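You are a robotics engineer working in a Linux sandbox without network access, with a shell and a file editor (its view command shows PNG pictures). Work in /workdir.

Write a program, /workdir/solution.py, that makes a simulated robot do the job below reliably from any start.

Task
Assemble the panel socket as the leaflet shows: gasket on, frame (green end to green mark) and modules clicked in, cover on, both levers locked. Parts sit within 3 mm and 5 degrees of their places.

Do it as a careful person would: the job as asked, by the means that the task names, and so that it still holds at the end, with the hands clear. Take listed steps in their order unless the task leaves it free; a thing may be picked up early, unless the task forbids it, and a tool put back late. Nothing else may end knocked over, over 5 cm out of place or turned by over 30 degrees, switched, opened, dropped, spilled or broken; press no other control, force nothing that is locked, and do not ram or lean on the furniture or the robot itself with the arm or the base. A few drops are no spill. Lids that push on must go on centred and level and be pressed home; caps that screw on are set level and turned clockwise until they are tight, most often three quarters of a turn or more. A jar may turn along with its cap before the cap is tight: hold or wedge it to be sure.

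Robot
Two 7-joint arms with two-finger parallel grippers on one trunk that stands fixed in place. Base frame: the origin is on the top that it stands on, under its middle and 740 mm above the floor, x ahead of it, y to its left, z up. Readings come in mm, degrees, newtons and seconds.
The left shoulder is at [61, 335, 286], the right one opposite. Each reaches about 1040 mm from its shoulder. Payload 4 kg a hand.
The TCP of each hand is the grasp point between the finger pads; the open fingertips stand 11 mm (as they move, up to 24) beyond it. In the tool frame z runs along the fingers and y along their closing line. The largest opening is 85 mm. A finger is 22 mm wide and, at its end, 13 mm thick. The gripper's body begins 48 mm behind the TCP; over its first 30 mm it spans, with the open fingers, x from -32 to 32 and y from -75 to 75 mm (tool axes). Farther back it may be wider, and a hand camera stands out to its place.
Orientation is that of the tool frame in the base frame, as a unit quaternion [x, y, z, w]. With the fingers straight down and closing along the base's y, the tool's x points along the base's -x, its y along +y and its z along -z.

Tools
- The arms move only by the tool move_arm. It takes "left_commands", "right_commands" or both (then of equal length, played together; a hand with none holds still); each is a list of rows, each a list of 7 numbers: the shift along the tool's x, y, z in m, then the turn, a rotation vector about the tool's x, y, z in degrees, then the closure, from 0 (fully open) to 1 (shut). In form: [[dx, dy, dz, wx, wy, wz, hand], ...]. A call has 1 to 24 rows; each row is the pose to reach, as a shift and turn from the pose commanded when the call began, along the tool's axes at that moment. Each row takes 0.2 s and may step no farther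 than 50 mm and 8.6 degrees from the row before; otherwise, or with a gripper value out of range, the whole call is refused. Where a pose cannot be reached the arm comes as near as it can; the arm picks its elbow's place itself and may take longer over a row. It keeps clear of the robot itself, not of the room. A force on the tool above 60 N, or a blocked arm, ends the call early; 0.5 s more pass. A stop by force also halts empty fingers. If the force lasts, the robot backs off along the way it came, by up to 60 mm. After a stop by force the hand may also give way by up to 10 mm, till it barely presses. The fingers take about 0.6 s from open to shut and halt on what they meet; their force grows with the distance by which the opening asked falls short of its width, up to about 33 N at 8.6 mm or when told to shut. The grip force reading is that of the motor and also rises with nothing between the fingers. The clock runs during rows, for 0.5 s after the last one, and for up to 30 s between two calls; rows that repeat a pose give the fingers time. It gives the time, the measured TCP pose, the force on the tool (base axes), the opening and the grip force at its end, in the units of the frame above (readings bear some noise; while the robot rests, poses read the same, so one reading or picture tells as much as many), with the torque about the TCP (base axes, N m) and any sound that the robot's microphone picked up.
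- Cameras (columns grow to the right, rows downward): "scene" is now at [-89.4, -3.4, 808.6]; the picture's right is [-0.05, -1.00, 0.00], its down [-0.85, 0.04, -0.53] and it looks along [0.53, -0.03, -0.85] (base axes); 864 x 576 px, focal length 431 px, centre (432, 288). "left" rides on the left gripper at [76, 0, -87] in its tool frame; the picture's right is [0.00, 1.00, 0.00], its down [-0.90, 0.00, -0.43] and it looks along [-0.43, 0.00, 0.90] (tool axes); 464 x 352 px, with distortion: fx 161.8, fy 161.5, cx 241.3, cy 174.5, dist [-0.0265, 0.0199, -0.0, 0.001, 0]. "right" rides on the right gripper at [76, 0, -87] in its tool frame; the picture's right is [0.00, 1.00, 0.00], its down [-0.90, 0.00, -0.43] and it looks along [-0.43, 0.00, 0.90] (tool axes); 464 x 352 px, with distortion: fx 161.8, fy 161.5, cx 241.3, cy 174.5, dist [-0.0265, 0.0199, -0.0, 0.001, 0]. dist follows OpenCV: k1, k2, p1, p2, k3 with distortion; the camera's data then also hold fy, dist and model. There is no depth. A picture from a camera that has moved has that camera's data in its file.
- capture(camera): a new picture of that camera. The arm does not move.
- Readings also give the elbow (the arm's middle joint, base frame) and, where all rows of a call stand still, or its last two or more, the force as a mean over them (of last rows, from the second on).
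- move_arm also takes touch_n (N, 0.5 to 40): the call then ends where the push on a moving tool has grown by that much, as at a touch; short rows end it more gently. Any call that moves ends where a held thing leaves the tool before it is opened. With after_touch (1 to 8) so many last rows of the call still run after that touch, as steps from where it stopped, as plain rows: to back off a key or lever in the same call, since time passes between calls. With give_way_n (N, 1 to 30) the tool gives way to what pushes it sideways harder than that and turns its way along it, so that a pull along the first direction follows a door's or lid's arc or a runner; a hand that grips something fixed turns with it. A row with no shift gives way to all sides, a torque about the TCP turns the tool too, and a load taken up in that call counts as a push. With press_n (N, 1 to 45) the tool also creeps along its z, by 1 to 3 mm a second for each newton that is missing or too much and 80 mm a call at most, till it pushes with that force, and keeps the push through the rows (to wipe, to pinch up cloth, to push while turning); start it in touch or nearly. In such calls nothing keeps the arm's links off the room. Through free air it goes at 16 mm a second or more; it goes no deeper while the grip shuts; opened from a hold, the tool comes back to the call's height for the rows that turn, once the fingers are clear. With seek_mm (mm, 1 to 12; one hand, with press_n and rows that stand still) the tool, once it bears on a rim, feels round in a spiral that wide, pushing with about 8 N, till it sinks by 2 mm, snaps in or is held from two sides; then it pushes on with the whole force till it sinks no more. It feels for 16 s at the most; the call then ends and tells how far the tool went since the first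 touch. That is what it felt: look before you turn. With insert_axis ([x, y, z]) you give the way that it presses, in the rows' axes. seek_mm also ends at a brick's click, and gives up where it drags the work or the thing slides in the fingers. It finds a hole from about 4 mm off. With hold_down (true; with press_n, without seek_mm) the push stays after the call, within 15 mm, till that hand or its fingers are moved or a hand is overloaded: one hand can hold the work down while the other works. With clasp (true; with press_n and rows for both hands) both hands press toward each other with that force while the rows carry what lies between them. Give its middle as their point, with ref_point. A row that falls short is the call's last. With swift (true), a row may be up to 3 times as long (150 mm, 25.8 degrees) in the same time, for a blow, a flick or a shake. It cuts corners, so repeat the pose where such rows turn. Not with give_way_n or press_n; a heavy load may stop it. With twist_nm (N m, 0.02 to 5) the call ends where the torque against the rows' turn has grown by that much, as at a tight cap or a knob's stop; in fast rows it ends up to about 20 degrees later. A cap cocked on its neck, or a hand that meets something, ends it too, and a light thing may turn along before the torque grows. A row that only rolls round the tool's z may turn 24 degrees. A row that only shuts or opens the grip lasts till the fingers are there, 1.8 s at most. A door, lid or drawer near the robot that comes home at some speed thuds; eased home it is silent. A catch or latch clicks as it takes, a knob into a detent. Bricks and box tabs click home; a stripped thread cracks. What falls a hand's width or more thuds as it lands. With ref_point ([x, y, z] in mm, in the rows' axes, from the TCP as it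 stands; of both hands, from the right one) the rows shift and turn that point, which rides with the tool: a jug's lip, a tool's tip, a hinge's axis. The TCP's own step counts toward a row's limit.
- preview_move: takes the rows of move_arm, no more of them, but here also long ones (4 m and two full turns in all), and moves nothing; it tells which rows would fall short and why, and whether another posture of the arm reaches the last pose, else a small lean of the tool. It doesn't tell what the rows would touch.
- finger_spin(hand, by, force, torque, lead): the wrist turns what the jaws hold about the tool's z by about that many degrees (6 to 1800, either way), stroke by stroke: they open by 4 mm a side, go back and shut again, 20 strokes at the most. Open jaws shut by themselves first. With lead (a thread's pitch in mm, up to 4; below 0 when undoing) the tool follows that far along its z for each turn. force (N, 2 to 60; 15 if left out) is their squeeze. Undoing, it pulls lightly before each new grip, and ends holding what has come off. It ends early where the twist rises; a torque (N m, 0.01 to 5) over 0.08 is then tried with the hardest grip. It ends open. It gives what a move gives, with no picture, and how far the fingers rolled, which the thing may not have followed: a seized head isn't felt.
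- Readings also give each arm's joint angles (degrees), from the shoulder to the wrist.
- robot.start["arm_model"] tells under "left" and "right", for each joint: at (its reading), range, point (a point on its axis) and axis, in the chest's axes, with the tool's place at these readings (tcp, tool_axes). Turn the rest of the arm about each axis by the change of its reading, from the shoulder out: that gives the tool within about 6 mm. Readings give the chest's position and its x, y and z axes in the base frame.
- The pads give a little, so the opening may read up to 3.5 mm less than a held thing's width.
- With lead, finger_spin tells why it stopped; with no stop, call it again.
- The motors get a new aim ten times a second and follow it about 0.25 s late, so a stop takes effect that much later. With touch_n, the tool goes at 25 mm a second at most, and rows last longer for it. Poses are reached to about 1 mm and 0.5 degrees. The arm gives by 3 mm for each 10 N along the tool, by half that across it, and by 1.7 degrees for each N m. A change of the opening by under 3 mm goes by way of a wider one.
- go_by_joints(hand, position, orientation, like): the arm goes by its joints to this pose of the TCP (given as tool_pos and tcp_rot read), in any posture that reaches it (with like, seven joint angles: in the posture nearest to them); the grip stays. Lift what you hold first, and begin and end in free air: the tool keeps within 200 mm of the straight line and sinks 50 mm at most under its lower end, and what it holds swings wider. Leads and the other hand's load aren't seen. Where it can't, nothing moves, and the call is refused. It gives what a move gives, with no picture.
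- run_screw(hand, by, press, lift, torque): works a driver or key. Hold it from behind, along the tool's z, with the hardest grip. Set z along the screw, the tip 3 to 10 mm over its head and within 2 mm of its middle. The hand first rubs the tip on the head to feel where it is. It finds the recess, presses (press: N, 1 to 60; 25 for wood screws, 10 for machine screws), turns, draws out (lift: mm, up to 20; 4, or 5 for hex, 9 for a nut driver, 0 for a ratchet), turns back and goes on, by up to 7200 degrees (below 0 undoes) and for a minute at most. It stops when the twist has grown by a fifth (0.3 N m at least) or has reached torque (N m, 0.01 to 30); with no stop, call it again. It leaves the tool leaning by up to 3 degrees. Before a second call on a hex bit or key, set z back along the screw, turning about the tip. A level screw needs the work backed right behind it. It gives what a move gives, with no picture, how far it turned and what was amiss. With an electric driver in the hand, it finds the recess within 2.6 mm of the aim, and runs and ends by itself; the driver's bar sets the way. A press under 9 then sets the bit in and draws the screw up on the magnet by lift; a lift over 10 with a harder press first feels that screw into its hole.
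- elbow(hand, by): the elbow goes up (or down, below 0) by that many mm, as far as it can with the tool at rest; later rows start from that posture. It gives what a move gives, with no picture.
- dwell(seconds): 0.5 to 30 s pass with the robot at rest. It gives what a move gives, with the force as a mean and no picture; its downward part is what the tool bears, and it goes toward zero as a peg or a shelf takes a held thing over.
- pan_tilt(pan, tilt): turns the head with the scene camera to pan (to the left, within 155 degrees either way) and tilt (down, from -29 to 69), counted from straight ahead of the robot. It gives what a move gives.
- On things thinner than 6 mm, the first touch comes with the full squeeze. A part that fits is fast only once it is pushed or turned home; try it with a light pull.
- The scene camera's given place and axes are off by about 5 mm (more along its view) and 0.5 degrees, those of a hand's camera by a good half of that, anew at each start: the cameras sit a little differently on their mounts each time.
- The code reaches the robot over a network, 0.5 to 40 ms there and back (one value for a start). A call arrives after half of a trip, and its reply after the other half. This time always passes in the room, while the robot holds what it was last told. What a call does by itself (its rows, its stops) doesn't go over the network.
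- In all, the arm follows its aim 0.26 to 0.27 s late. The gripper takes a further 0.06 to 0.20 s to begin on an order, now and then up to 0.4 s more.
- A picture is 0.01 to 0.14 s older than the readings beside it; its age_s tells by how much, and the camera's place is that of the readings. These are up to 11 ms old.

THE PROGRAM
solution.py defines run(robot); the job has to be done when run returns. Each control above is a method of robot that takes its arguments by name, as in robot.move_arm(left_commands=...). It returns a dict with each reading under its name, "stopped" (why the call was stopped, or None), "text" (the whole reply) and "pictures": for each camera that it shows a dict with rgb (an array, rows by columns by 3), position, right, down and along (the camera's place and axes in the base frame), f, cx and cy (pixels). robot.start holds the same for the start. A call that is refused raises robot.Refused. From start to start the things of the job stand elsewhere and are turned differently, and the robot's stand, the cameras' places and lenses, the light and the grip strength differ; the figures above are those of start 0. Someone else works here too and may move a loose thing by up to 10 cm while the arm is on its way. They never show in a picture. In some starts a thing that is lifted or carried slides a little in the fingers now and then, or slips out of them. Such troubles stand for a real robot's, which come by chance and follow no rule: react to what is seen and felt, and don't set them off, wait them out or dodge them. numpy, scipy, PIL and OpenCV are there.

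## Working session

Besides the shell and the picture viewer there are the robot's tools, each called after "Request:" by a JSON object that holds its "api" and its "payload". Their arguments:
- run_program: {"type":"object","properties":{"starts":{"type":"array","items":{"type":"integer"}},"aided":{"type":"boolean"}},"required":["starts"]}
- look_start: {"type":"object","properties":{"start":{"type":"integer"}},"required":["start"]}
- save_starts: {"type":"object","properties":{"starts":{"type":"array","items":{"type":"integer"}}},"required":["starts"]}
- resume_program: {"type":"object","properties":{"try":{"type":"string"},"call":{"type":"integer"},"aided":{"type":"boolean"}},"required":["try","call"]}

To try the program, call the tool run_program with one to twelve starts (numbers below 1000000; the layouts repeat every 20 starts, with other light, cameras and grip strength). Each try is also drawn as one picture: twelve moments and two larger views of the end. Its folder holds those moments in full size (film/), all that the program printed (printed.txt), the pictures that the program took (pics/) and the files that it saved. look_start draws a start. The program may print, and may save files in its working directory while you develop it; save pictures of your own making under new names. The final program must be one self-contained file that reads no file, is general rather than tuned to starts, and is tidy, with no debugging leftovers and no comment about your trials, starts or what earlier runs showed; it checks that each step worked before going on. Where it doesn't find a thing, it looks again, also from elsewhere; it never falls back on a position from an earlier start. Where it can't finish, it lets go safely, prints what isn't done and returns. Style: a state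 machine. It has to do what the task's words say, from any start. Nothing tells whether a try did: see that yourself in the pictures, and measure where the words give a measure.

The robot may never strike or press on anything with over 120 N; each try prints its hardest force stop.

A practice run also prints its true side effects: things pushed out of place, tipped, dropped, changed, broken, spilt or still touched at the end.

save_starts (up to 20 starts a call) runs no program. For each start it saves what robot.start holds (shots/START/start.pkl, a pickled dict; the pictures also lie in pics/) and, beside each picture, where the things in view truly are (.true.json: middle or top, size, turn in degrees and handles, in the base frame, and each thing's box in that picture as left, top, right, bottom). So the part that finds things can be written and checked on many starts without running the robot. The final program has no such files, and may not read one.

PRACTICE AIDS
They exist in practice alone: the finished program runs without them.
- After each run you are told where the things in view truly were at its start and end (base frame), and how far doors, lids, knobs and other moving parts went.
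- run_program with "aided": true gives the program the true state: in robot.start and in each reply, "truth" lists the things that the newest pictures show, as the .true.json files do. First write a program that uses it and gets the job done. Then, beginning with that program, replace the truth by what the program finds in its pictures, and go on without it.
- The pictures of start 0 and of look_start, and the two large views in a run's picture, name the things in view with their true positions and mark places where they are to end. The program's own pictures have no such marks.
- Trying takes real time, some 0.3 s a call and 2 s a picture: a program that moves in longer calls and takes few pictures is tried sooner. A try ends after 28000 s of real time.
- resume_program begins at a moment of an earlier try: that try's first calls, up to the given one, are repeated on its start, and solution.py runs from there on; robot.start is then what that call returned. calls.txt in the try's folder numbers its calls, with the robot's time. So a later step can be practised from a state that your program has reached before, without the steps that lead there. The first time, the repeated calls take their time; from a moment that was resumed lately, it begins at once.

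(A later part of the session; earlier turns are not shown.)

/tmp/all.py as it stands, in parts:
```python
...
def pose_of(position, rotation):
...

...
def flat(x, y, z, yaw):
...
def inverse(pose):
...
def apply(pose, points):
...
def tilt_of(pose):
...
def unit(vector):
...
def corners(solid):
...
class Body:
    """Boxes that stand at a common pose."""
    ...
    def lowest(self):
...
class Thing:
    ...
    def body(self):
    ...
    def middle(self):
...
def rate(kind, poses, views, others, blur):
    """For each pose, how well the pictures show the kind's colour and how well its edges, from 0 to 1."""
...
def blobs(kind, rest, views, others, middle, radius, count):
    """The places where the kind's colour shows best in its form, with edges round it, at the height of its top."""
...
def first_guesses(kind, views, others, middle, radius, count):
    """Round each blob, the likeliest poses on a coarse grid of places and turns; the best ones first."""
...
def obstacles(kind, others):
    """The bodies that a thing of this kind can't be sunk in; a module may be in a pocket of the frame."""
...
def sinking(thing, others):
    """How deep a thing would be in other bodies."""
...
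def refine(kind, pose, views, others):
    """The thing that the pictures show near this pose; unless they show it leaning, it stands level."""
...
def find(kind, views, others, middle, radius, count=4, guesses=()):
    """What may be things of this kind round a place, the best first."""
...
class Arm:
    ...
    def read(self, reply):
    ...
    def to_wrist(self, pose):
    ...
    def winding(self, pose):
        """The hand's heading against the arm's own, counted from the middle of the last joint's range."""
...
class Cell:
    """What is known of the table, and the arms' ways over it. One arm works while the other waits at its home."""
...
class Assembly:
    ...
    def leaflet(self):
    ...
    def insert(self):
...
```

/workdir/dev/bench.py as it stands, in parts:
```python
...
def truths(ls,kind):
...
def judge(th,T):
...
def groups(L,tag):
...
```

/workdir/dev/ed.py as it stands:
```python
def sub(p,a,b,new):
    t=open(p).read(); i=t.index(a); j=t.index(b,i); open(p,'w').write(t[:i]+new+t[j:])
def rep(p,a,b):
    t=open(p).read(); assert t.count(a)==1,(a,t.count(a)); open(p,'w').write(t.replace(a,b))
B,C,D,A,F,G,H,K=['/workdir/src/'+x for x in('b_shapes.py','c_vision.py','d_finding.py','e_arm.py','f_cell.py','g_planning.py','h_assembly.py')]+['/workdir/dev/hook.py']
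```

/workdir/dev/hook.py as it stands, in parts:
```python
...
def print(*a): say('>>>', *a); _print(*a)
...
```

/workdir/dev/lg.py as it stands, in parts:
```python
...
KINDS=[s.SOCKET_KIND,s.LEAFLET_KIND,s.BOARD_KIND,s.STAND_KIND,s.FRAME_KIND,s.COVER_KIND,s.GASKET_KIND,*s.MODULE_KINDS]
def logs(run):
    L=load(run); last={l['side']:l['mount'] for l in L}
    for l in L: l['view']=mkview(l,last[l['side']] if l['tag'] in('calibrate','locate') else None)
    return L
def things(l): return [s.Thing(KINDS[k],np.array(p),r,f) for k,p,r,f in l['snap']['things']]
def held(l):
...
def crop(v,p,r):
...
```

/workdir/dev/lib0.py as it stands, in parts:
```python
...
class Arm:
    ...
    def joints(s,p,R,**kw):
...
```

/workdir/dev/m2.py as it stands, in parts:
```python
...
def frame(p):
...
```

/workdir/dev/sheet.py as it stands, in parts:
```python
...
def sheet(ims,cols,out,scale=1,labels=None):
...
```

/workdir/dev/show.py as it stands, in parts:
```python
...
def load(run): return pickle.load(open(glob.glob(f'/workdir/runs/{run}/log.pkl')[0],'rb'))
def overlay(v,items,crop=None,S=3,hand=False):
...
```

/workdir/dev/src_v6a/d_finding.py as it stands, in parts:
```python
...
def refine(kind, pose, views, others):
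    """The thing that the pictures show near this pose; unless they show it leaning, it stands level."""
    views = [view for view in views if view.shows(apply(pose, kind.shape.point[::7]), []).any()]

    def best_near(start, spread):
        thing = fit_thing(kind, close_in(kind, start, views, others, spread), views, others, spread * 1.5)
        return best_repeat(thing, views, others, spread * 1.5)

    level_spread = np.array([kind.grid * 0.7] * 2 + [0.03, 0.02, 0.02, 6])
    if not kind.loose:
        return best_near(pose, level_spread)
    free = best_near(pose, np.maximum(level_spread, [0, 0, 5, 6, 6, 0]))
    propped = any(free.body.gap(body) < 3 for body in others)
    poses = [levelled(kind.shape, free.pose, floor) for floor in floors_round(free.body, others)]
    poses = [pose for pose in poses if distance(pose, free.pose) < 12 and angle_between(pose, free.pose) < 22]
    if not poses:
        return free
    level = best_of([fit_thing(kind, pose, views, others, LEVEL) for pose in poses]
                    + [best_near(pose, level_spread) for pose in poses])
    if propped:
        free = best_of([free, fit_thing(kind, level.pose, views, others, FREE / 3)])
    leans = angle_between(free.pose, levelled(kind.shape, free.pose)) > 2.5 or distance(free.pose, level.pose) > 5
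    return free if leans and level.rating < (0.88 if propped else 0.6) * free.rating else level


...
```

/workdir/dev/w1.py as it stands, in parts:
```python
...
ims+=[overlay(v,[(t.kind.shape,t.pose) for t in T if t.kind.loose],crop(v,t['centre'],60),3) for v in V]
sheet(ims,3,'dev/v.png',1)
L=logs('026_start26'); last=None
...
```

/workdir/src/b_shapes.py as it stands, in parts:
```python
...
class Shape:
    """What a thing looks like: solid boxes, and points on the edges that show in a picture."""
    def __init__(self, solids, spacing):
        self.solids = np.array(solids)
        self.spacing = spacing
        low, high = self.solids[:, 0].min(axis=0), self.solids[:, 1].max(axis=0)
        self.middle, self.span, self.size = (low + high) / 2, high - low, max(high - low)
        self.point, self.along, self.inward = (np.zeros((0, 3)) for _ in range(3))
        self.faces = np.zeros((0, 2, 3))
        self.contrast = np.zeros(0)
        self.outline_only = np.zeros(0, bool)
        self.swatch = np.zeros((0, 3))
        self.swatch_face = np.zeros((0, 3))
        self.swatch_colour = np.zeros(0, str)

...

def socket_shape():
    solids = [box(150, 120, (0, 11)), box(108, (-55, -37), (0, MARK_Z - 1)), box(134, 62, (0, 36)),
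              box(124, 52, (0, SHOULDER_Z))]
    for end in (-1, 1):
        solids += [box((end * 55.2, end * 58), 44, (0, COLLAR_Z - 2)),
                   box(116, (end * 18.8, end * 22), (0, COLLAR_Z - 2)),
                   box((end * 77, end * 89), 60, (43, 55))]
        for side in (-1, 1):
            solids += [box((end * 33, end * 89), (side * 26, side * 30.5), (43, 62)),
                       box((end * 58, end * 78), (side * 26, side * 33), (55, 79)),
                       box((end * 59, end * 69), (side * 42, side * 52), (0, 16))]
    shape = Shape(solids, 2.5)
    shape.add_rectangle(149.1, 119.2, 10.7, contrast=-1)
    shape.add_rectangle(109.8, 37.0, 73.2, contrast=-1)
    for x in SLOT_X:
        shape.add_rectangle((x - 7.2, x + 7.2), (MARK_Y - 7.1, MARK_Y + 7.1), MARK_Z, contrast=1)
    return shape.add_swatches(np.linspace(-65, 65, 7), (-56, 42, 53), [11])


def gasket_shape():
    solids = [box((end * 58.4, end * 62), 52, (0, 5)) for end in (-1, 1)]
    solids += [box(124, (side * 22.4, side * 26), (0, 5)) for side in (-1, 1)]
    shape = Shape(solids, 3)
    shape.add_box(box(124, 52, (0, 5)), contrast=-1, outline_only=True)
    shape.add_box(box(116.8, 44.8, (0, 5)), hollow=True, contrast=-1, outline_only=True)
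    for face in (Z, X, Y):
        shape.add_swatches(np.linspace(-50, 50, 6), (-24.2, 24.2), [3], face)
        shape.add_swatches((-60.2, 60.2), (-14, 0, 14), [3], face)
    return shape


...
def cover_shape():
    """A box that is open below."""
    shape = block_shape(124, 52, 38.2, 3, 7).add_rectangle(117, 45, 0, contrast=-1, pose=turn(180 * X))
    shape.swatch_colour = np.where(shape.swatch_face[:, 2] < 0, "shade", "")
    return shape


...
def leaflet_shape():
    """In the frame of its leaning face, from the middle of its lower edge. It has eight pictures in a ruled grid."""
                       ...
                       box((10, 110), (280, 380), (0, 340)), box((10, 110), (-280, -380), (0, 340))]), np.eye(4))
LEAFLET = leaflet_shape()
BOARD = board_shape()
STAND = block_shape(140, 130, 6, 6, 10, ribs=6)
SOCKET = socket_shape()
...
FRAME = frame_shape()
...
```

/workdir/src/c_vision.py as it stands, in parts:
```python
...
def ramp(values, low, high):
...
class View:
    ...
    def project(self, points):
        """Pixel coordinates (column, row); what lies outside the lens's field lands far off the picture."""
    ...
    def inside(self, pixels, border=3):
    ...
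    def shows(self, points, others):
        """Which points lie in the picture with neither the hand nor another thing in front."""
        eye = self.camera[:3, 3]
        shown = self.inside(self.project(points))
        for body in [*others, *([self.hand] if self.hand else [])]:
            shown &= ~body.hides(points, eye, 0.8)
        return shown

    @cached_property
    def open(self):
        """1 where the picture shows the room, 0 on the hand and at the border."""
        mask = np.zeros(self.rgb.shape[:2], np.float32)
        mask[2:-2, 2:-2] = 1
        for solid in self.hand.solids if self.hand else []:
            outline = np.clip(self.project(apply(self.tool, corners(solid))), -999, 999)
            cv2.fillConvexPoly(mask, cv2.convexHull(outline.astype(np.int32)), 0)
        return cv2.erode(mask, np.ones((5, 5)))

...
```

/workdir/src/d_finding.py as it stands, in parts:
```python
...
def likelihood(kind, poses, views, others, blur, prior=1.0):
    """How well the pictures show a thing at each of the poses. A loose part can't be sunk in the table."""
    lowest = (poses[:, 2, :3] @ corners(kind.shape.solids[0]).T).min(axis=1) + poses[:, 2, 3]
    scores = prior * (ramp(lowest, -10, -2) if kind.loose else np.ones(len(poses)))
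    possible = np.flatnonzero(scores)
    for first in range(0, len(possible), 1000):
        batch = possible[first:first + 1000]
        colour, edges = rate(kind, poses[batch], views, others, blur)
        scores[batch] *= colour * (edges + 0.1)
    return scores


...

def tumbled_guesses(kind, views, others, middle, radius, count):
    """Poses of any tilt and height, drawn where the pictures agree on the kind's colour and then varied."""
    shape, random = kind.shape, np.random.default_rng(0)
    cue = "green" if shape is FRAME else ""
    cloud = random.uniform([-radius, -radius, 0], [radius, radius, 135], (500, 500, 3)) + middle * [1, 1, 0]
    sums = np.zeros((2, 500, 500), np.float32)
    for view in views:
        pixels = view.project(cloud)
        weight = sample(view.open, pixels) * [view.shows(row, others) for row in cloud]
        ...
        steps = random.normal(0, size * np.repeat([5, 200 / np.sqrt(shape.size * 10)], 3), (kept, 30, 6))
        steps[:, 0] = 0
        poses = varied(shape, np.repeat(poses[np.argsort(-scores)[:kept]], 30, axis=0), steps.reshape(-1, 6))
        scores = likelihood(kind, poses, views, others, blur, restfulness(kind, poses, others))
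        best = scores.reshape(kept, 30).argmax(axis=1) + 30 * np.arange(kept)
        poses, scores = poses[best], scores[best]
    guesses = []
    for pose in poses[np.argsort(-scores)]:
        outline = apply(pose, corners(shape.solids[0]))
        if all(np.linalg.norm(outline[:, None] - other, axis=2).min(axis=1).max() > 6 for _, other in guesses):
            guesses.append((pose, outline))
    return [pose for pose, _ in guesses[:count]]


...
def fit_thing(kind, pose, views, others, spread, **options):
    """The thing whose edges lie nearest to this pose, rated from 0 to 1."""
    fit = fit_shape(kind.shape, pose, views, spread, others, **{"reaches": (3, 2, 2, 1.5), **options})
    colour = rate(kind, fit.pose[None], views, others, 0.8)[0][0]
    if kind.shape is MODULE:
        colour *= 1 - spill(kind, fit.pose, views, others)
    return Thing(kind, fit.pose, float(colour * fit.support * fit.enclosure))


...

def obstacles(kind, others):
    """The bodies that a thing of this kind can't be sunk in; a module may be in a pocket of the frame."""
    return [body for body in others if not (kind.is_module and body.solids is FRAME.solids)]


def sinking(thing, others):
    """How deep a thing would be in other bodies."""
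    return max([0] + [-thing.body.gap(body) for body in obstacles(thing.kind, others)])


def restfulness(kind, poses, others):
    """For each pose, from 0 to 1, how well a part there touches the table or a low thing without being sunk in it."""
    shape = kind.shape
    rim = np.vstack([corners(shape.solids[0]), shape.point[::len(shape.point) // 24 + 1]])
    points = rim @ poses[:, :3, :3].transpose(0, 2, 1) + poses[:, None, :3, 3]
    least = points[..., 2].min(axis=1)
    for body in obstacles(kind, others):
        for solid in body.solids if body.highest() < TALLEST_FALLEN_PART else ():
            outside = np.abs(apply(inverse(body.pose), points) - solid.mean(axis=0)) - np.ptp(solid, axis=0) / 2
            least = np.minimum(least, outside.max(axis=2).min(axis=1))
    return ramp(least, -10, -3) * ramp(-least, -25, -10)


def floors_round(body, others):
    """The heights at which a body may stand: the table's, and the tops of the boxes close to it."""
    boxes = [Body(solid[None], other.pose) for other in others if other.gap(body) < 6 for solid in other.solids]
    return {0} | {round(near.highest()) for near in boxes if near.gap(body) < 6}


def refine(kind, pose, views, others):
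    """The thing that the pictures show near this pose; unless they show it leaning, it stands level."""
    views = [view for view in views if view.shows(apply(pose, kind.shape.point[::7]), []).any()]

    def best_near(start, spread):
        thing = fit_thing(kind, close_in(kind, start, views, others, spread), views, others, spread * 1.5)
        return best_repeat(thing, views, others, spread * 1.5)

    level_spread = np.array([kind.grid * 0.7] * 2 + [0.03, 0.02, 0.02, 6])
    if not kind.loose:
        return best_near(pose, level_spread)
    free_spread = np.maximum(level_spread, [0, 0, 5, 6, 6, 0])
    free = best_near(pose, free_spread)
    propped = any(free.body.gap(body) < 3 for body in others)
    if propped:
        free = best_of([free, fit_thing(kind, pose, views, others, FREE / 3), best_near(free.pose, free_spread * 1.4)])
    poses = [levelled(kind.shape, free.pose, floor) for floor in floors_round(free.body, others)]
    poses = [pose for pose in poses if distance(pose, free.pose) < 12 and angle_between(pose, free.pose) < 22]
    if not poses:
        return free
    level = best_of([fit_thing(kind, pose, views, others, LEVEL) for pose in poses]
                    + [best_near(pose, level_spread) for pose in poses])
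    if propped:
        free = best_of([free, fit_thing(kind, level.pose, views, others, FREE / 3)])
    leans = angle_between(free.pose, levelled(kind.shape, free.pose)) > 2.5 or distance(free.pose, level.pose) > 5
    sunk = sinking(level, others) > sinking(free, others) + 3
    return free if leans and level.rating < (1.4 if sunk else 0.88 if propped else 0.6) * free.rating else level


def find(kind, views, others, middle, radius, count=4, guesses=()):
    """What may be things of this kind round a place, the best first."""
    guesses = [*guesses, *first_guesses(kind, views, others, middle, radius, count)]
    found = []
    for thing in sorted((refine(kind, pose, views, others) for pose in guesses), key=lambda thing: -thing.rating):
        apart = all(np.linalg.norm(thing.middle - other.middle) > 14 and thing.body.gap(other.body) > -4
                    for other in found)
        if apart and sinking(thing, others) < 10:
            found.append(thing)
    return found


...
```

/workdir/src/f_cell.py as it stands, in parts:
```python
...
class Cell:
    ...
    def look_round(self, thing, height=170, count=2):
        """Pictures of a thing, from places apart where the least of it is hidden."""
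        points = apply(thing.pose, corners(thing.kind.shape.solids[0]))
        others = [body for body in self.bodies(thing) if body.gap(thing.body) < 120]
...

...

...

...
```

```bash
cd /workdir && cat > dev/w3.py <<'E'
from lg import *
import glob
R=[]
start=pickle.load(open('shots/0/start.pkl','rb')); c=s.Cell(types.SimpleNamespace(start=start))
for f in sorted(glob.glob('runs/02[156]*/joints.pkl')):
    for n,k,*arms in pickle.load(open(f,'rb')):
        if k!='move_arm' or n<8: continue
        for a,(p,q,j,e) in zip(c.arms,arms):
            if p[2]>370: continue
            T=s.pose_of(p,s.Rotation.from_quat(q)); line=a.to_wrist(T); L=np.linalg.norm(line)
            along=min((s.FOREARM**2-s.UPPER_ARM**2+L**2)/(2*L*s.FOREARM),1)
            fa=along*s.unit(line)-np.sqrt(1-min(along**2,1))*s.unit(s.Z-s.unit(line)[2]*s.unit(line))
            w2=np.degrees(np.arctan2(fa@T[:3,1],fa@T[:3,0])); fr=s.apply(T,-310*s.Z)-e; w3=np.degrees(np.arctan2(fr@T[:3,1],fr@T[:3,0]))
            R.append((180-s.tilt_of(T),j[6],a.winding(T),w2,w3,j[5]))
R=np.array(R); print(np.polyfit(R[:,2],R[:,1],1),R[:,1].min(),R[:,1].max(),start['arm_model']['left'].keys() if isinstance(start['arm_model']['left'],dict) else '')
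for lo,hi in((0,5),(5,20),(20,33),(33,70)):
    m=(R[:,0]>=lo)&(R[:,0]<hi); sg=np.sign(np.polyfit(R[:,2],R[:,1],1)[0])
    print(lo,hi,m.sum(),[np.percentile((R[m,1]-sg*R[m,k]+180)%360-180,[1,10,50,90,99]).round().tolist() for k in (2,3,4)])
print(str(start['arm_model']['left'])[:900])
E
python3 dev/w3.py
```

```text
[0.3 1.8] -160.1 175.2 dict_keys(['at', 'range', 'point', 'axis', 'slides', 'tcp', 'tool_axes'])
0 5 3015 [[-175.0, -71.0, -5.0, 143.0, 174.0], [-175.0, -71.0, -5.0, 142.0, 174.0], [-179.0, -140.0, 1.0, 59.0, 172.0]]
5 20 273 [[-159.0, -36.0, -5.0, 31.0, 139.0], [-159.0, -36.0, -3.0, 32.0, 140.0], [-155.0, -22.0, 1.0, 22.0, 161.0]]
20 33 116 [[-165.0, -113.0, -30.0, 166.0, 171.0], [-136.0, -95.0, 3.0, 166.0, 173.0], [-180.0, -179.0, 0.0, 2.0, 179.0]]
33 70 66 [[-77.0, -55.0, 0.0, 77.0, 84.0], [-178.0, -137.0, -24.0, 126.0, 174.0], [0.0, 1.0, 39.0, 179.0, 180.0]]
{'at': [14.78, 8.05, -23.96, 86.2, 3.27, 86.43, 141.27], 'range': [[-175.0, 175.0], [-126.0, 126.0], [-175.0, 175.0], [2.0, 145.0], [-175.0, 175.0], [-117.0, 117.0], [-175.0, 175.0]], 'point': [[60.0, 330.0, -128.3], [61.4, 335.2, 0.0], [91.5, 333.8, 208.3], [116.0, 321.3, 417.0], [274.3, 186.2, 404.4], [356.7, 119.9, 397.8], [356.6, 119.8, 230.4]], 'axis': [[0.0, 0.0, -1.0], [0.2552, 0.9669, 0.0], [0.1355, -0.0358, 0.9901], [0.6219, 0.781, -0.0569], [0.7786, -0.6245, -0.0622], [0.6257, 0.7801, 0.0001], [0.0001, 0.0, -1.0]], 'slides': [False, False, False, False, False, False, False], 'tcp': [356.6, 119.8, 88.3], 'tool_axes': [[-1.0, 0.0, -0.0001], [0.0, 1.0, 0.0], [0.0001, 0.0, -1.0]]}
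```

```bash
cd /workdir && cat /tmp/sv.txt; cat > dev/w6.py <<'E'
from lg import *
import glob
start=pickle.load(open('shots/0/start.pkl','rb')); c=s.Cell(types.SimpleNamespace(start=start))
for f in sorted(glob.glob('runs/026*/joints.pkl'))[:5]:
    J=pickle.load(open(f,'rb'))
    for i,a in enumerate(c.arms):
        R=[]
        for n,k,*arms in J:
            p,q,j,e=arms[i]
            if k=='go_by_joints' and n>3: home=j
            if k!='move_arm' or n<8 or p[2]>370: continue
            T=s.pose_of(p,s.Rotation.from_quat(q)); R.append([*j,a.winding(T),(j[6]+a.winding(T)+180)%360-180,(j[6]-a.winding(T)+180)%360-180])
        R=np.array(R)
        if len(R): print(f[9:16],a.side[0],len(R),np.round(home).astype(int),' '.join(f'{x:.0f}..{y:.0f}' for x,y in np.percentile(R,[2,98],axis=0).T))
E
python3 dev/w6.py
```

```text
021_start0 78s boa 0.40 d0.5 t0/0 | yel rival 0.31 d693.1 t96/0
021_start10 84s yel rival 0.24 d681.6 t90/0 | blu 0.41 d0.6 t0/0 | whi rival 0.44 d392.0 t88/0
021_start13 84s yel rival 0.43 d649.1 t95/0 | whi rival 0.27 d232.8 t21/0
021_start14 80s pur 0.45 d0.3 t0/0 | whi rival 0.55 d226.9 t114/0
021_start15 82s boa 0.41 d0.6 t0/0 | cov rival 0.22 d235.2 t20/11 | yel rival 0.32 d429.8 t88/0
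021_start18 90s ora 0.44 d2.3 t0/0 | yel rival 0.27 d451.4 t90/0 | !!blu 0.30 d1.0 t0/0 | pur 0.38 d0.4 t0/0
021_start19 70s !!boa 0.11 d7.9 t0/0 | fra rival 0.26 d196.1 t22/0 | cov rival 0.37 d239.2 t0/0 | yel rival 0.22 d199.9 t98/0 | blu 0.39 d0.4 t0/0 | !!whi 0.56 d436.9 t99/0 | !!whi 0.49 d414.1 t84/0 | whi rival 0.30 d20.5 t18/0
021_start2 91s !!boa 0.50 d10.0 t0/0 | fra rival 0.33 d217.9 t3/0 | yel rival 0.40 d627.1 t90/0 | whi rival 0.31 d189.3 t0/0
021_start3 77s fra rival 0.29 d215.5 t0/8 | whi 0.44 d3.1 t90/90
021_start4 79s blu 0.43 d1.1 t0/0
021_start8 95s boa 0.45 d0.7 t0/0 | fra rival 0.28 d328.7 t8/16 | whi rival 0.44 d329.5 t86/0
021_start9 83s !!boa 0.50 d7.4 t0/0 | fra rival 0.38 d188.4 t0/0 | yel rival 0.23 d352.5 t88/0 | !!whi 0.37 d5.8 t0/0
026_start23 80s cov rival 0.32 d619.7 t0/5 | whi rival 0.25 d244.6 t90/90
026_start25 69s yel rival 0.31 d376.8 t75/0
026_start26 74s yel rival 0.33 d371.1 t90/0
026_start27 72s cov 0.39 d3.8 t15/19
026_start29 52s !!whi none
026_start31 54s !!fra 0.72 d16.3 t15/14 | fra rival 0.27 d335.3 t0/14 | yel rival 0.37 d574.2 t86/0 | !!whi 0.43 d6.0 t114/0 | whi rival 0.41 d351.6 t5/0
026_start32 52s !!ora 0.23 d1.3 t0/0 | yel rival 0.26 d240.1 t90/0 | !!blu 0.30 d1.3 t0/0 | pur 0.42 d1.3 t0/0
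026_start34 52s yel rival 0.34 d418.6 t90/0 | pur 0.44 d0.7 t0/0
026_start37 53s yel rival 0.31 d353.7 t90/0
026_start39 53s !!boa 0.18 d7.8 t0/0 | blu 0.43 d0.6 t0/0 | whi rival 0.49 d143.0 t62/0
start23 l 36 [-67  12  -2  80   0  88  90] -26..48 18..60 -90..-6 56..111 4..48 45..93 -139..70 -94..130 -46..-3 -177..161
start23 r 207 [-62  12   4  80  -1  89  91] -22..61 10..70 -71..-9 49..121 3..64 38..86 -118..83 -109..110 -179..172 -57..-3
start25 l 24 [-63  12   3  80  -1  89  91] -69..46 -5..61 -80..-19 49..119 -2..48 45..91 -99..82 -109..87 -39..4 -178..174
start25 r 382 [-63  12   2  80   0  89  90] -21..74 11..61 -45..27 53..126 -20..38 15..79 -115..107 -123..117 -167..172 -28..15
start26 l 108 [-64  12   2  80   0  89  91] -12..98 16..72 -63..46 53..126 -4..48 -51..84 -96..89 -122..87 -39..2 -171..177
start26 r 340 [-66  12  -1  80   0  88  90] -125..54 -52..94 -151..40 50..121 -41..62 32..87 -103..114 -105..117 -179..177 -54..40
start27 l 12 [-63  12   3  80  -1  88  91] -95..28 31..60 -100..-26 56..115 18..54 58..102 -104..74 -111..87 -48..-13 -114..179
start27 r 110 [-64  12   2  80   0  89  91] -21..49 30..64 -54..-8 58..119 5..51 40..80 -113..79 -109..91 -169..132 -49..-4
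start29 l 72 [-62  12   4  80  -1  89  91] -36..164 -44..57 -73..114 60..123 -8..47 41..86 -102..108 -124..107 -48..7 -176..179
start29 r 216 [-64  12   1  80   0  89  90] -28..78 7..69 -61..55 51..120 -26..65 -1..83 -93..88 -81..109 -173..173 -53..24
```

```bash
cd /workdir && cat > dev/w4.py <<'E'
from bench import *
ims=[]
for run,name,idx in [x.split(':') for x in sys.argv[1:]]:
    L=logs(run); G=groups(L,'survey')[0]; V=[l['view'] for l in G]; T=things([l for l in L if l['tag']=='look'][0])
    kind=[k for k in KINDS if name in k.name][0]; O=[s.ROBOT]+[t.body for t in T if KINDS.index(t.kind)<KINDS.index(kind)]
    mid=s.apply(T[0].pose,60*s.Y); n=8 if name=='white' else 4
    F=s.find(kind,V,O,mid,480,n); print(run,[judge(f,truths(G,kind))[1] for f in F[:4]])
    for i in idx:
        if int(i)>=len(F): continue
        f=F[int(i)]; print('  ',i,s.apply(s.inverse(T[0].pose),f.middle),f.body.lowest(),[int(v.shows(s.apply(f.pose,kind.shape.point),O).mean()*100) for v in V])
        R=28 if kind.is_module else 56
        ims+=[overlay(v,[(kind.shape,f.pose)],crop(v,f.middle,R),112//R)*int(v.inside(v.project(f.middle))) for v in V[:6]]+[np.zeros((224,224,3),np.uint8)]*(6-len(V))
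sheet([i.astype(np.uint8) for i in ims],6,'dev/v.png',1)
E
python3 dev/w4.py 026_start39:white:2 026_start31:white:12 021_start14:white:2 021_start19:white:12 026_start31:frame:0
```

```text
026_start39 ['0.89 d0.6 t0/0', '0.74 d0.4 t0/0', '0.49 d143.0 t62/0', '0.13 d356.4 t90/0']
   2 [ 15.5 297.6  27.8] 10.623963185482577 [0, 72, 71, 72, 0, 72]
026_start31 ['0.86 d0.7 t0/0', '0.43 d6.0 t114/0', '0.41 d351.6 t5/0']
   1 [-118.   -66.5   19.4] 2.6334877163557415 [0, 2, 100, 79, 100, 0]
   2 [ -2.6 269.6  16.1] -1.8921757179951513 [0, 3, 0, 77, 0, 77]
021_start14 ['0.78 d0.6 t0/0', '0.77 d0.8 t0/0', '0.55 d226.9 t114/0', '0.47 d293.5 t26/0']
   2 [-33.9 351.5  53.1] 32.504831493749634 [37, 0, 53, 7, 0, 0]
021_start19 ['0.56 d436.9 t99/0', '0.49 d414.1 t84/0', '0.30 d20.5 t18/0', '0.26 d364.5 t95/0']
   1 [263.3 425.5   7.5] -2.4814357952157984 [90, 0, 0, 0, 0, 0]
   2 [-334.1   20.9   30.7] 9.340563447125579 [0, 0, 0, 0, 20, 100]
026_start31 ['0.72 d16.3 t15/14', '0.27 d335.3 t0/14']
   0 [ 92.8 -74.6  18.6] -0.1807200141024552 [91, 6, 76, 50, 3, 0]
```

View /workdir/dev/v.png

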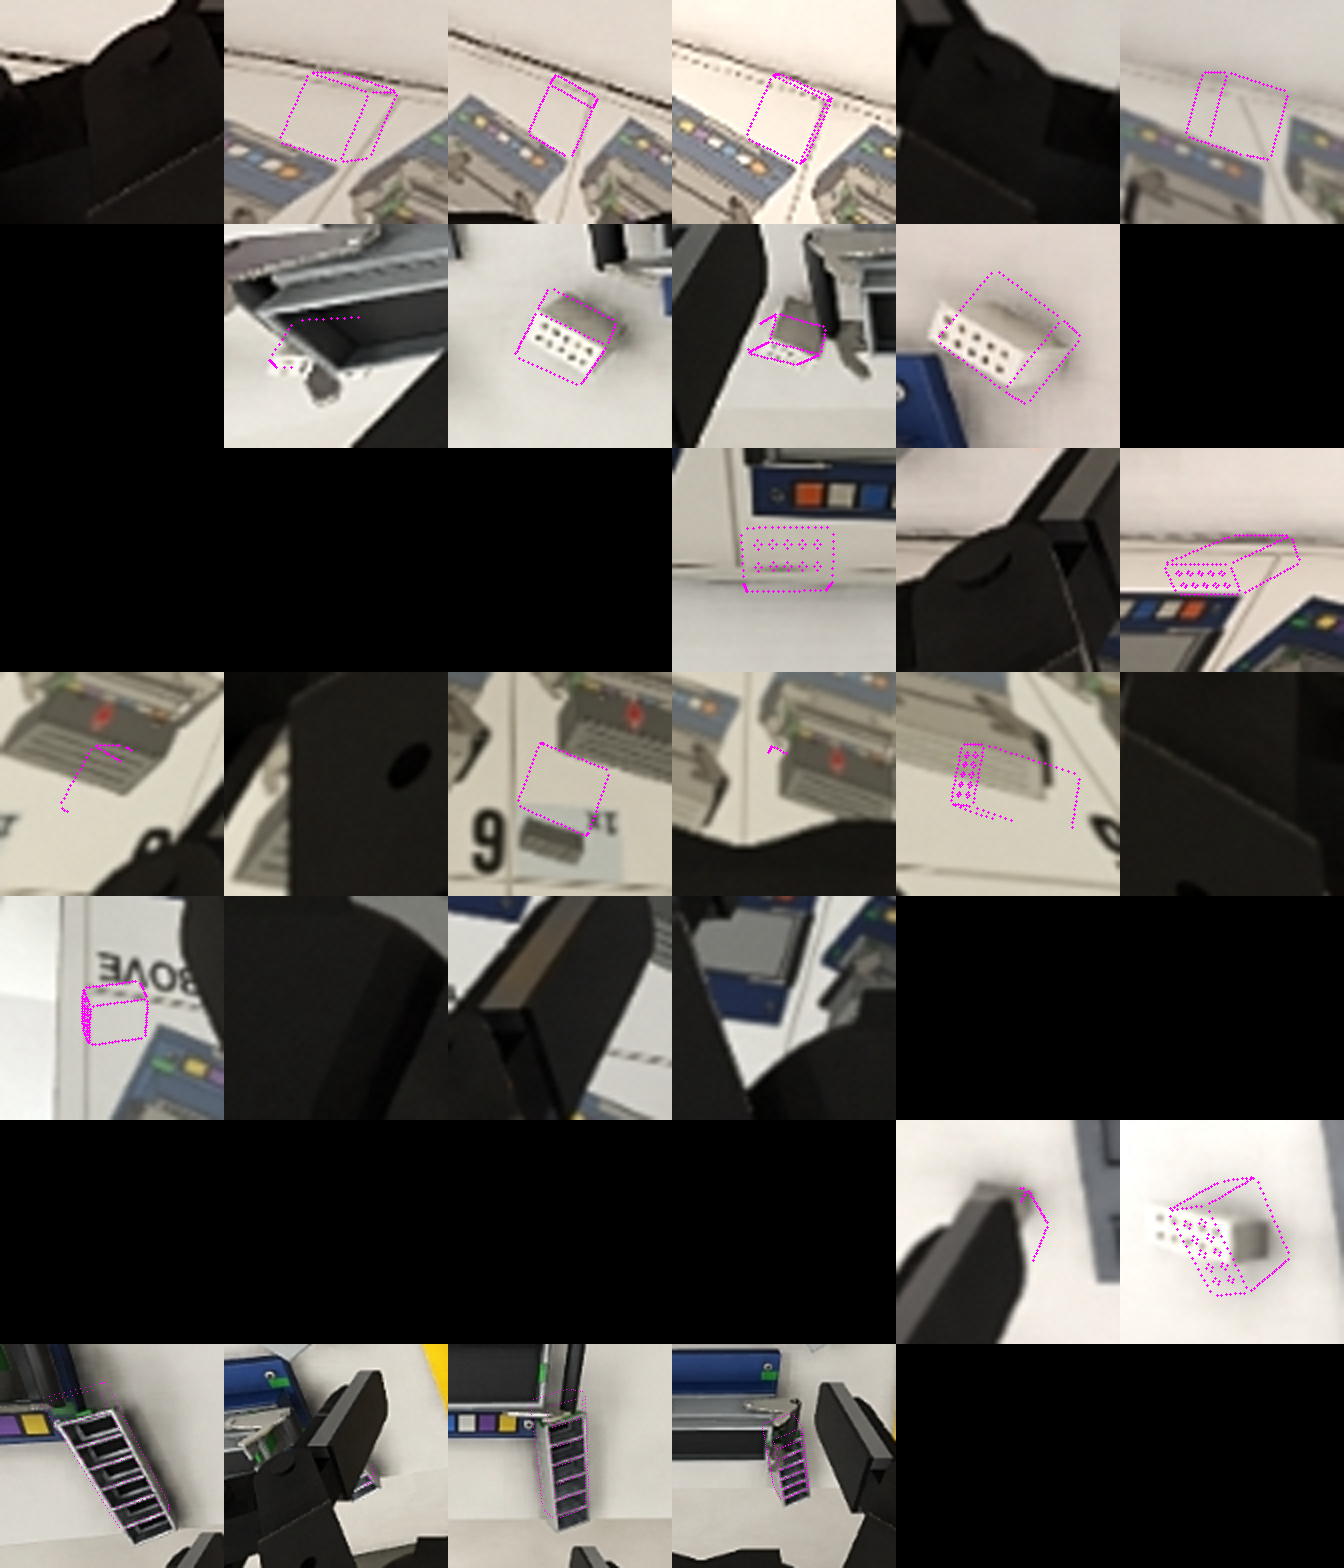

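```bash
cd /workdir && cat > /tmp/e.py <<'E'
import sys; sys.path.insert(0,'/workdir/dev')
from ed import *
# shapes
rep(B,'''        self.solids = np.array(solids)
''','''        self.solids = self.shell = np.array(solids)  # a hollow thing's shell is less than its solids
''')
rep(B,'''def socket_shape():''','''def walls(x, y, z, thickness):
    """Four boxes that form a ring of this outer size."""
    return ([box((end * x / 2, end * (x / 2 - thickness)), y, z) for end in (-1, 1)]
            + [box(x, (side * y / 2, side * (y / 2 - thickness)), z) for side in (-1, 1)])


def socket_shape():''')
rep(B,'''    solids = [box((end * 58.4, end * 62), 52, (0, 5)) for end in (-1, 1)]
    solids += [box(124, (side * 22.4, side * 26), (0, 5)) for side in (-1, 1)]
    shape = Shape(solids, 3)
''','''    shape = Shape(walls(124, 52, (0, 5), 3.6), 3)
''')
rep(B,'''    shape.swatch_colour = np.where(''','''    shape.shell = np.array(walls(124, 52, (0, 38), 3.5) + [box(124, 52, (36, 38))])
    shape.swatch_colour = np.where(''')
rep(B,'''        self.middle, self.span, self.size = (low + high) / 2, high - low, max(high - low)
''','''        self.middle, self.span, self.size = (low + high) / 2, high - low, max(high - low)
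        self.corners = corners(np.array([low, high]))
''')
t=open(D).read().replace('corners(kind.shape.solids[0])','kind.shape.corners').replace('corners(shape.solids[0])','shape.corners'); open(D,'w').write(t)
rep(F,'corners(thing.kind.shape.solids[0])','thing.kind.shape.corners')
rep(B,'''LEAFLET = leaflet_shape()
''','''LEAFLET = leaflet_shape()
LEAFLET_SHEET = np.array(list(itertools.product(range(-220, 221, 4), range(-8, 305, 4), [0])))
''')
# vision
rep(C,'''    @cached_property
    def tones(self):''','''    def ignore(self, points):
        """Takes the pixels round these points out of all searches."""
        pixels = self.project(points)
        columns, rows = pixels[self.inside(pixels, 0)].round().astype(int).T
        mask = np.ones_like(self.open)
        mask[rows, columns] = 0
        self.open *= cv2.erode(mask, np.ones((7, 7)))

    @cached_property
    def tones(self):''')
sub(D,'def sinking','def restfulness','')
sub(D,'def obstacles','def restfulness','')
rep(D,'''def tumbled_guesses''','''def obstacles(kind, others):
    """The bodies that a thing of this kind can't be sunk in; a module may be in a pocket of the frame."""
    return [body for body in others if not (kind.is_module and body.solids is FRAME.solids)]


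RESTFUL
def tumbled_guesses''')
t=open(D).read(); i=t.index('def restfulness'); j=t.index('def floors_round'); r=t[i:j]; open(D,'w').write((t[:i]+t[j:]).replace('RESTFUL\n',r))
rep(D,'''    return Thing(kind, fit.pose, float(colour * fit.support * fit.enclosure))''','''    gap = min((Body(kind.shape.shell, fit.pose).gap(body) for body in obstacles(kind, others)), default=0)
    return Thing(kind, fit.pose, float(colour * fit.support * fit.enclosure * ramp(gap, -15, -3)))''')
rep(D,'''    sunk = sinking(level, others) > sinking(free, others) + 3
''','')
rep(D,'(1.4 if sunk else 0.88 if propped else 0.6)','(0.88 if propped else 0.6)')
sub(D,'        apart = all(np.linalg.norm','    return found','''        if all(np.linalg.norm(thing.middle - other.middle) > 14 and thing.body.gap(other.body) > -4 for other in found):
            found.append(thing)
''')
E
python3 /tmp/e.py; python3 - <<'E'
import sys; sys.path.insert(0,'/workdir/dev')
from ed import *
rep('/workdir/dev/lg.py','''    return L
''','''    lf=[l['truth'] for l in L if any(t['name']=='leaflet' for t in l['truth'])][0]
    for l in L:
        T=l['snap']['things']
        if len(T)>1:
            if run.startswith('021'): T[1]=(1,leaflet(lf).tolist(),.5,False)
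            if l['side'] and hasattr(s,'LEAFLET_SHEET'): l['view'].ignore(s.apply(np.array(T[1][1]),s.LEAFLET_SHEET))
    return L
''')
E
export OMP_NUM_THREADS=1 OPENBLAS_NUM_THREADS=1; (timeout 578 python3 dev/bench.py survey '^02[16]_start(19|14|13|9|2|31|39|27|29|10|8|32)$' > /tmp/sv.txt; cat /tmp/sv.txt)
```

```text
021_start10 68s blu 0.39 d0.6 t0/0
021_start13 71s yel rival 0.30 d649.2 t93/0
021_start14 64s pur 0.45 d0.3 t0/0
021_start19 51s !!boa 0.11 d8.8 t0/0 | yel rival 0.23 d199.1 t98/0 | blu 0.39 d0.4 t0/0 | !!whi 0.30 d20.5 t18/0 | !!whi 0.18 d357.3 t94/0
021_start2 70s !!boa 0.50 d10.0 t0/0 | fra rival 0.24 d429.0 t5/0 | yel rival 0.37 d627.1 t90/0
021_start8 85s boa 0.45 d0.7 t0/0 | fra rival 0.24 d329.2 t6/16
021_start9 86s !!boa 0.50 d7.4 t0/0 | fra rival 0.29 d188.4 t0/0 | cov rival 0.20 d447.0 t5/8 | !!whi 0.37 d5.8 t0/0
026_start27 91s cov 0.41 d3.8 t15/19 | blu 0.44 d1.0 t0/0
026_start29 77s !!whi none
026_start31 81s fra rival 0.21 d336.2 t0/14 | yel rival 0.29 d573.2 t90/0 | !!whi 0.43 d5.9 t114/0
026_start32 72s !!ora 0.23 d1.3 t0/0 | !!blu 0.30 d1.3 t0/0 | pur 0.42 d1.3 t0/0
026_start39 62s !!boa 0.16 d7.7 t0/0 | blu 0.43 d0.6 t0/0 | whi rival 0.48 d122.8 t6/0
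```

```bash
cd /workdir && cat > dev/w5.py <<'E'
from bench import *
ims=[]
for run,name in (('021_start19','white'),('026_start31','white'),('026_start39','white')):
    L=logs(run); G=groups(L,'survey')[0]; V=[l['view'] for l in G]; T=things([l for l in L if l['tag']=='look'][0])
    kind=[k for k in KINDS if name in k.name][0]; O=[s.ROBOT]+[t.body for t in T if KINDS.index(t.kind)<KINDS.index(kind)]
    mid=s.apply(T[0].pose,60*s.Y); n=8 if name=='white' else 4
    B=[s.blobs(kind,r,V,O,mid,480,60) for r in kind.rests]; g=s.first_guesses(kind,V,O,mid,480,n)
    for t in truths(G,kind):
        p=np.array(t['centre']); P=s.flat(*t['centre'][:2],0,t['yaw'])
        print(run,s.apply(s.inverse(T[0].pose),p),'true',np.round(s.rate(kind,P[None],V,O,2.5),2).ravel().tolist(),'refined %.2f'%s.refine(kind,P,V,O).rating,[int(v.shows(s.apply(P,kind.shape.point),O).mean()*100) for v in V],
          [[(int(i),round(np.linalg.norm(b[i,:2]-p[:2]))) for i in np.flatnonzero(np.linalg.norm(b[:,:2]-p[:2],axis=1)<25)] for b in B],[round(np.linalg.norm(s.apply(x,kind.shape.middle)-p)) for x in g])
    if run=='021_start19': ims+=[overlay(v,[(t.kind.shape,t.pose) for t in T],None,1) for v in V]
    if run=='026_start39':
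        f=s.find(kind,V,O,mid,480,8)[2]; print(s.apply(s.inverse(T[0].pose),f.middle),[int(v.shows(s.apply(f.pose,kind.shape.point),O).mean()*100) for v in V])
        ims+=[overlay(v,[(kind.shape,f.pose)],None,1) for v in V if v.shows(f.middle[None],O)[0]][:3]
sheet(ims,3,'dev/v.png',1)
E
python3 dev/w5.py
```

```text
021_start19 [-349.3   21.9   17. ] true [1.0, 0.24] refined 0.80 [0, 0, 0, 0, 13, 100] [[(0, 7)], [(1, 5)]] [10, 11, 26, 665, 733, 473, 473, 627]
021_start19 [-76.3 188.7  17.1] true [1.0, 0.26] refined 0.92 [0, 0, 100, 0, 100, 0] [[], [(0, 21)]] [318, 315, 301, 366, 454, 313, 278, 330]
026_start31 [-113.   -64.1   17. ] true [1.0, 0.23] refined 0.79 [0, 2, 100, 77, 100, 0] [[], [(2, 24), (4, 11)]] [95, 96, 90, 10, 14]
026_start31 [-208.5  -79.    17. ] true [1.0, 0.3] refined 0.86 [0, 1, 100, 0, 100, 0] [[(2, 6), (4, 14)], [(0, 12)]] [1, 1, 12, 94, 102]
026_start39 [-349.5   21.9   16.9] true [1.0, 0.27] refined 0.89 [100, 75, 2, 0, 0, 0] [[(1, 10)], [(1, 6)]] [2, 318, 10, 393, 660]
026_start39 [-76.6 188.7  17. ] true [1.0, 0.25] refined 0.74 [0, 100, 94, 100, 100, 59] [[(2, 13)], [(0, 21)]] [320, 2, 323, 123, 361]
[-67.2 310.9  25.3] [0, 92, 35, 92, 0, 92]
```

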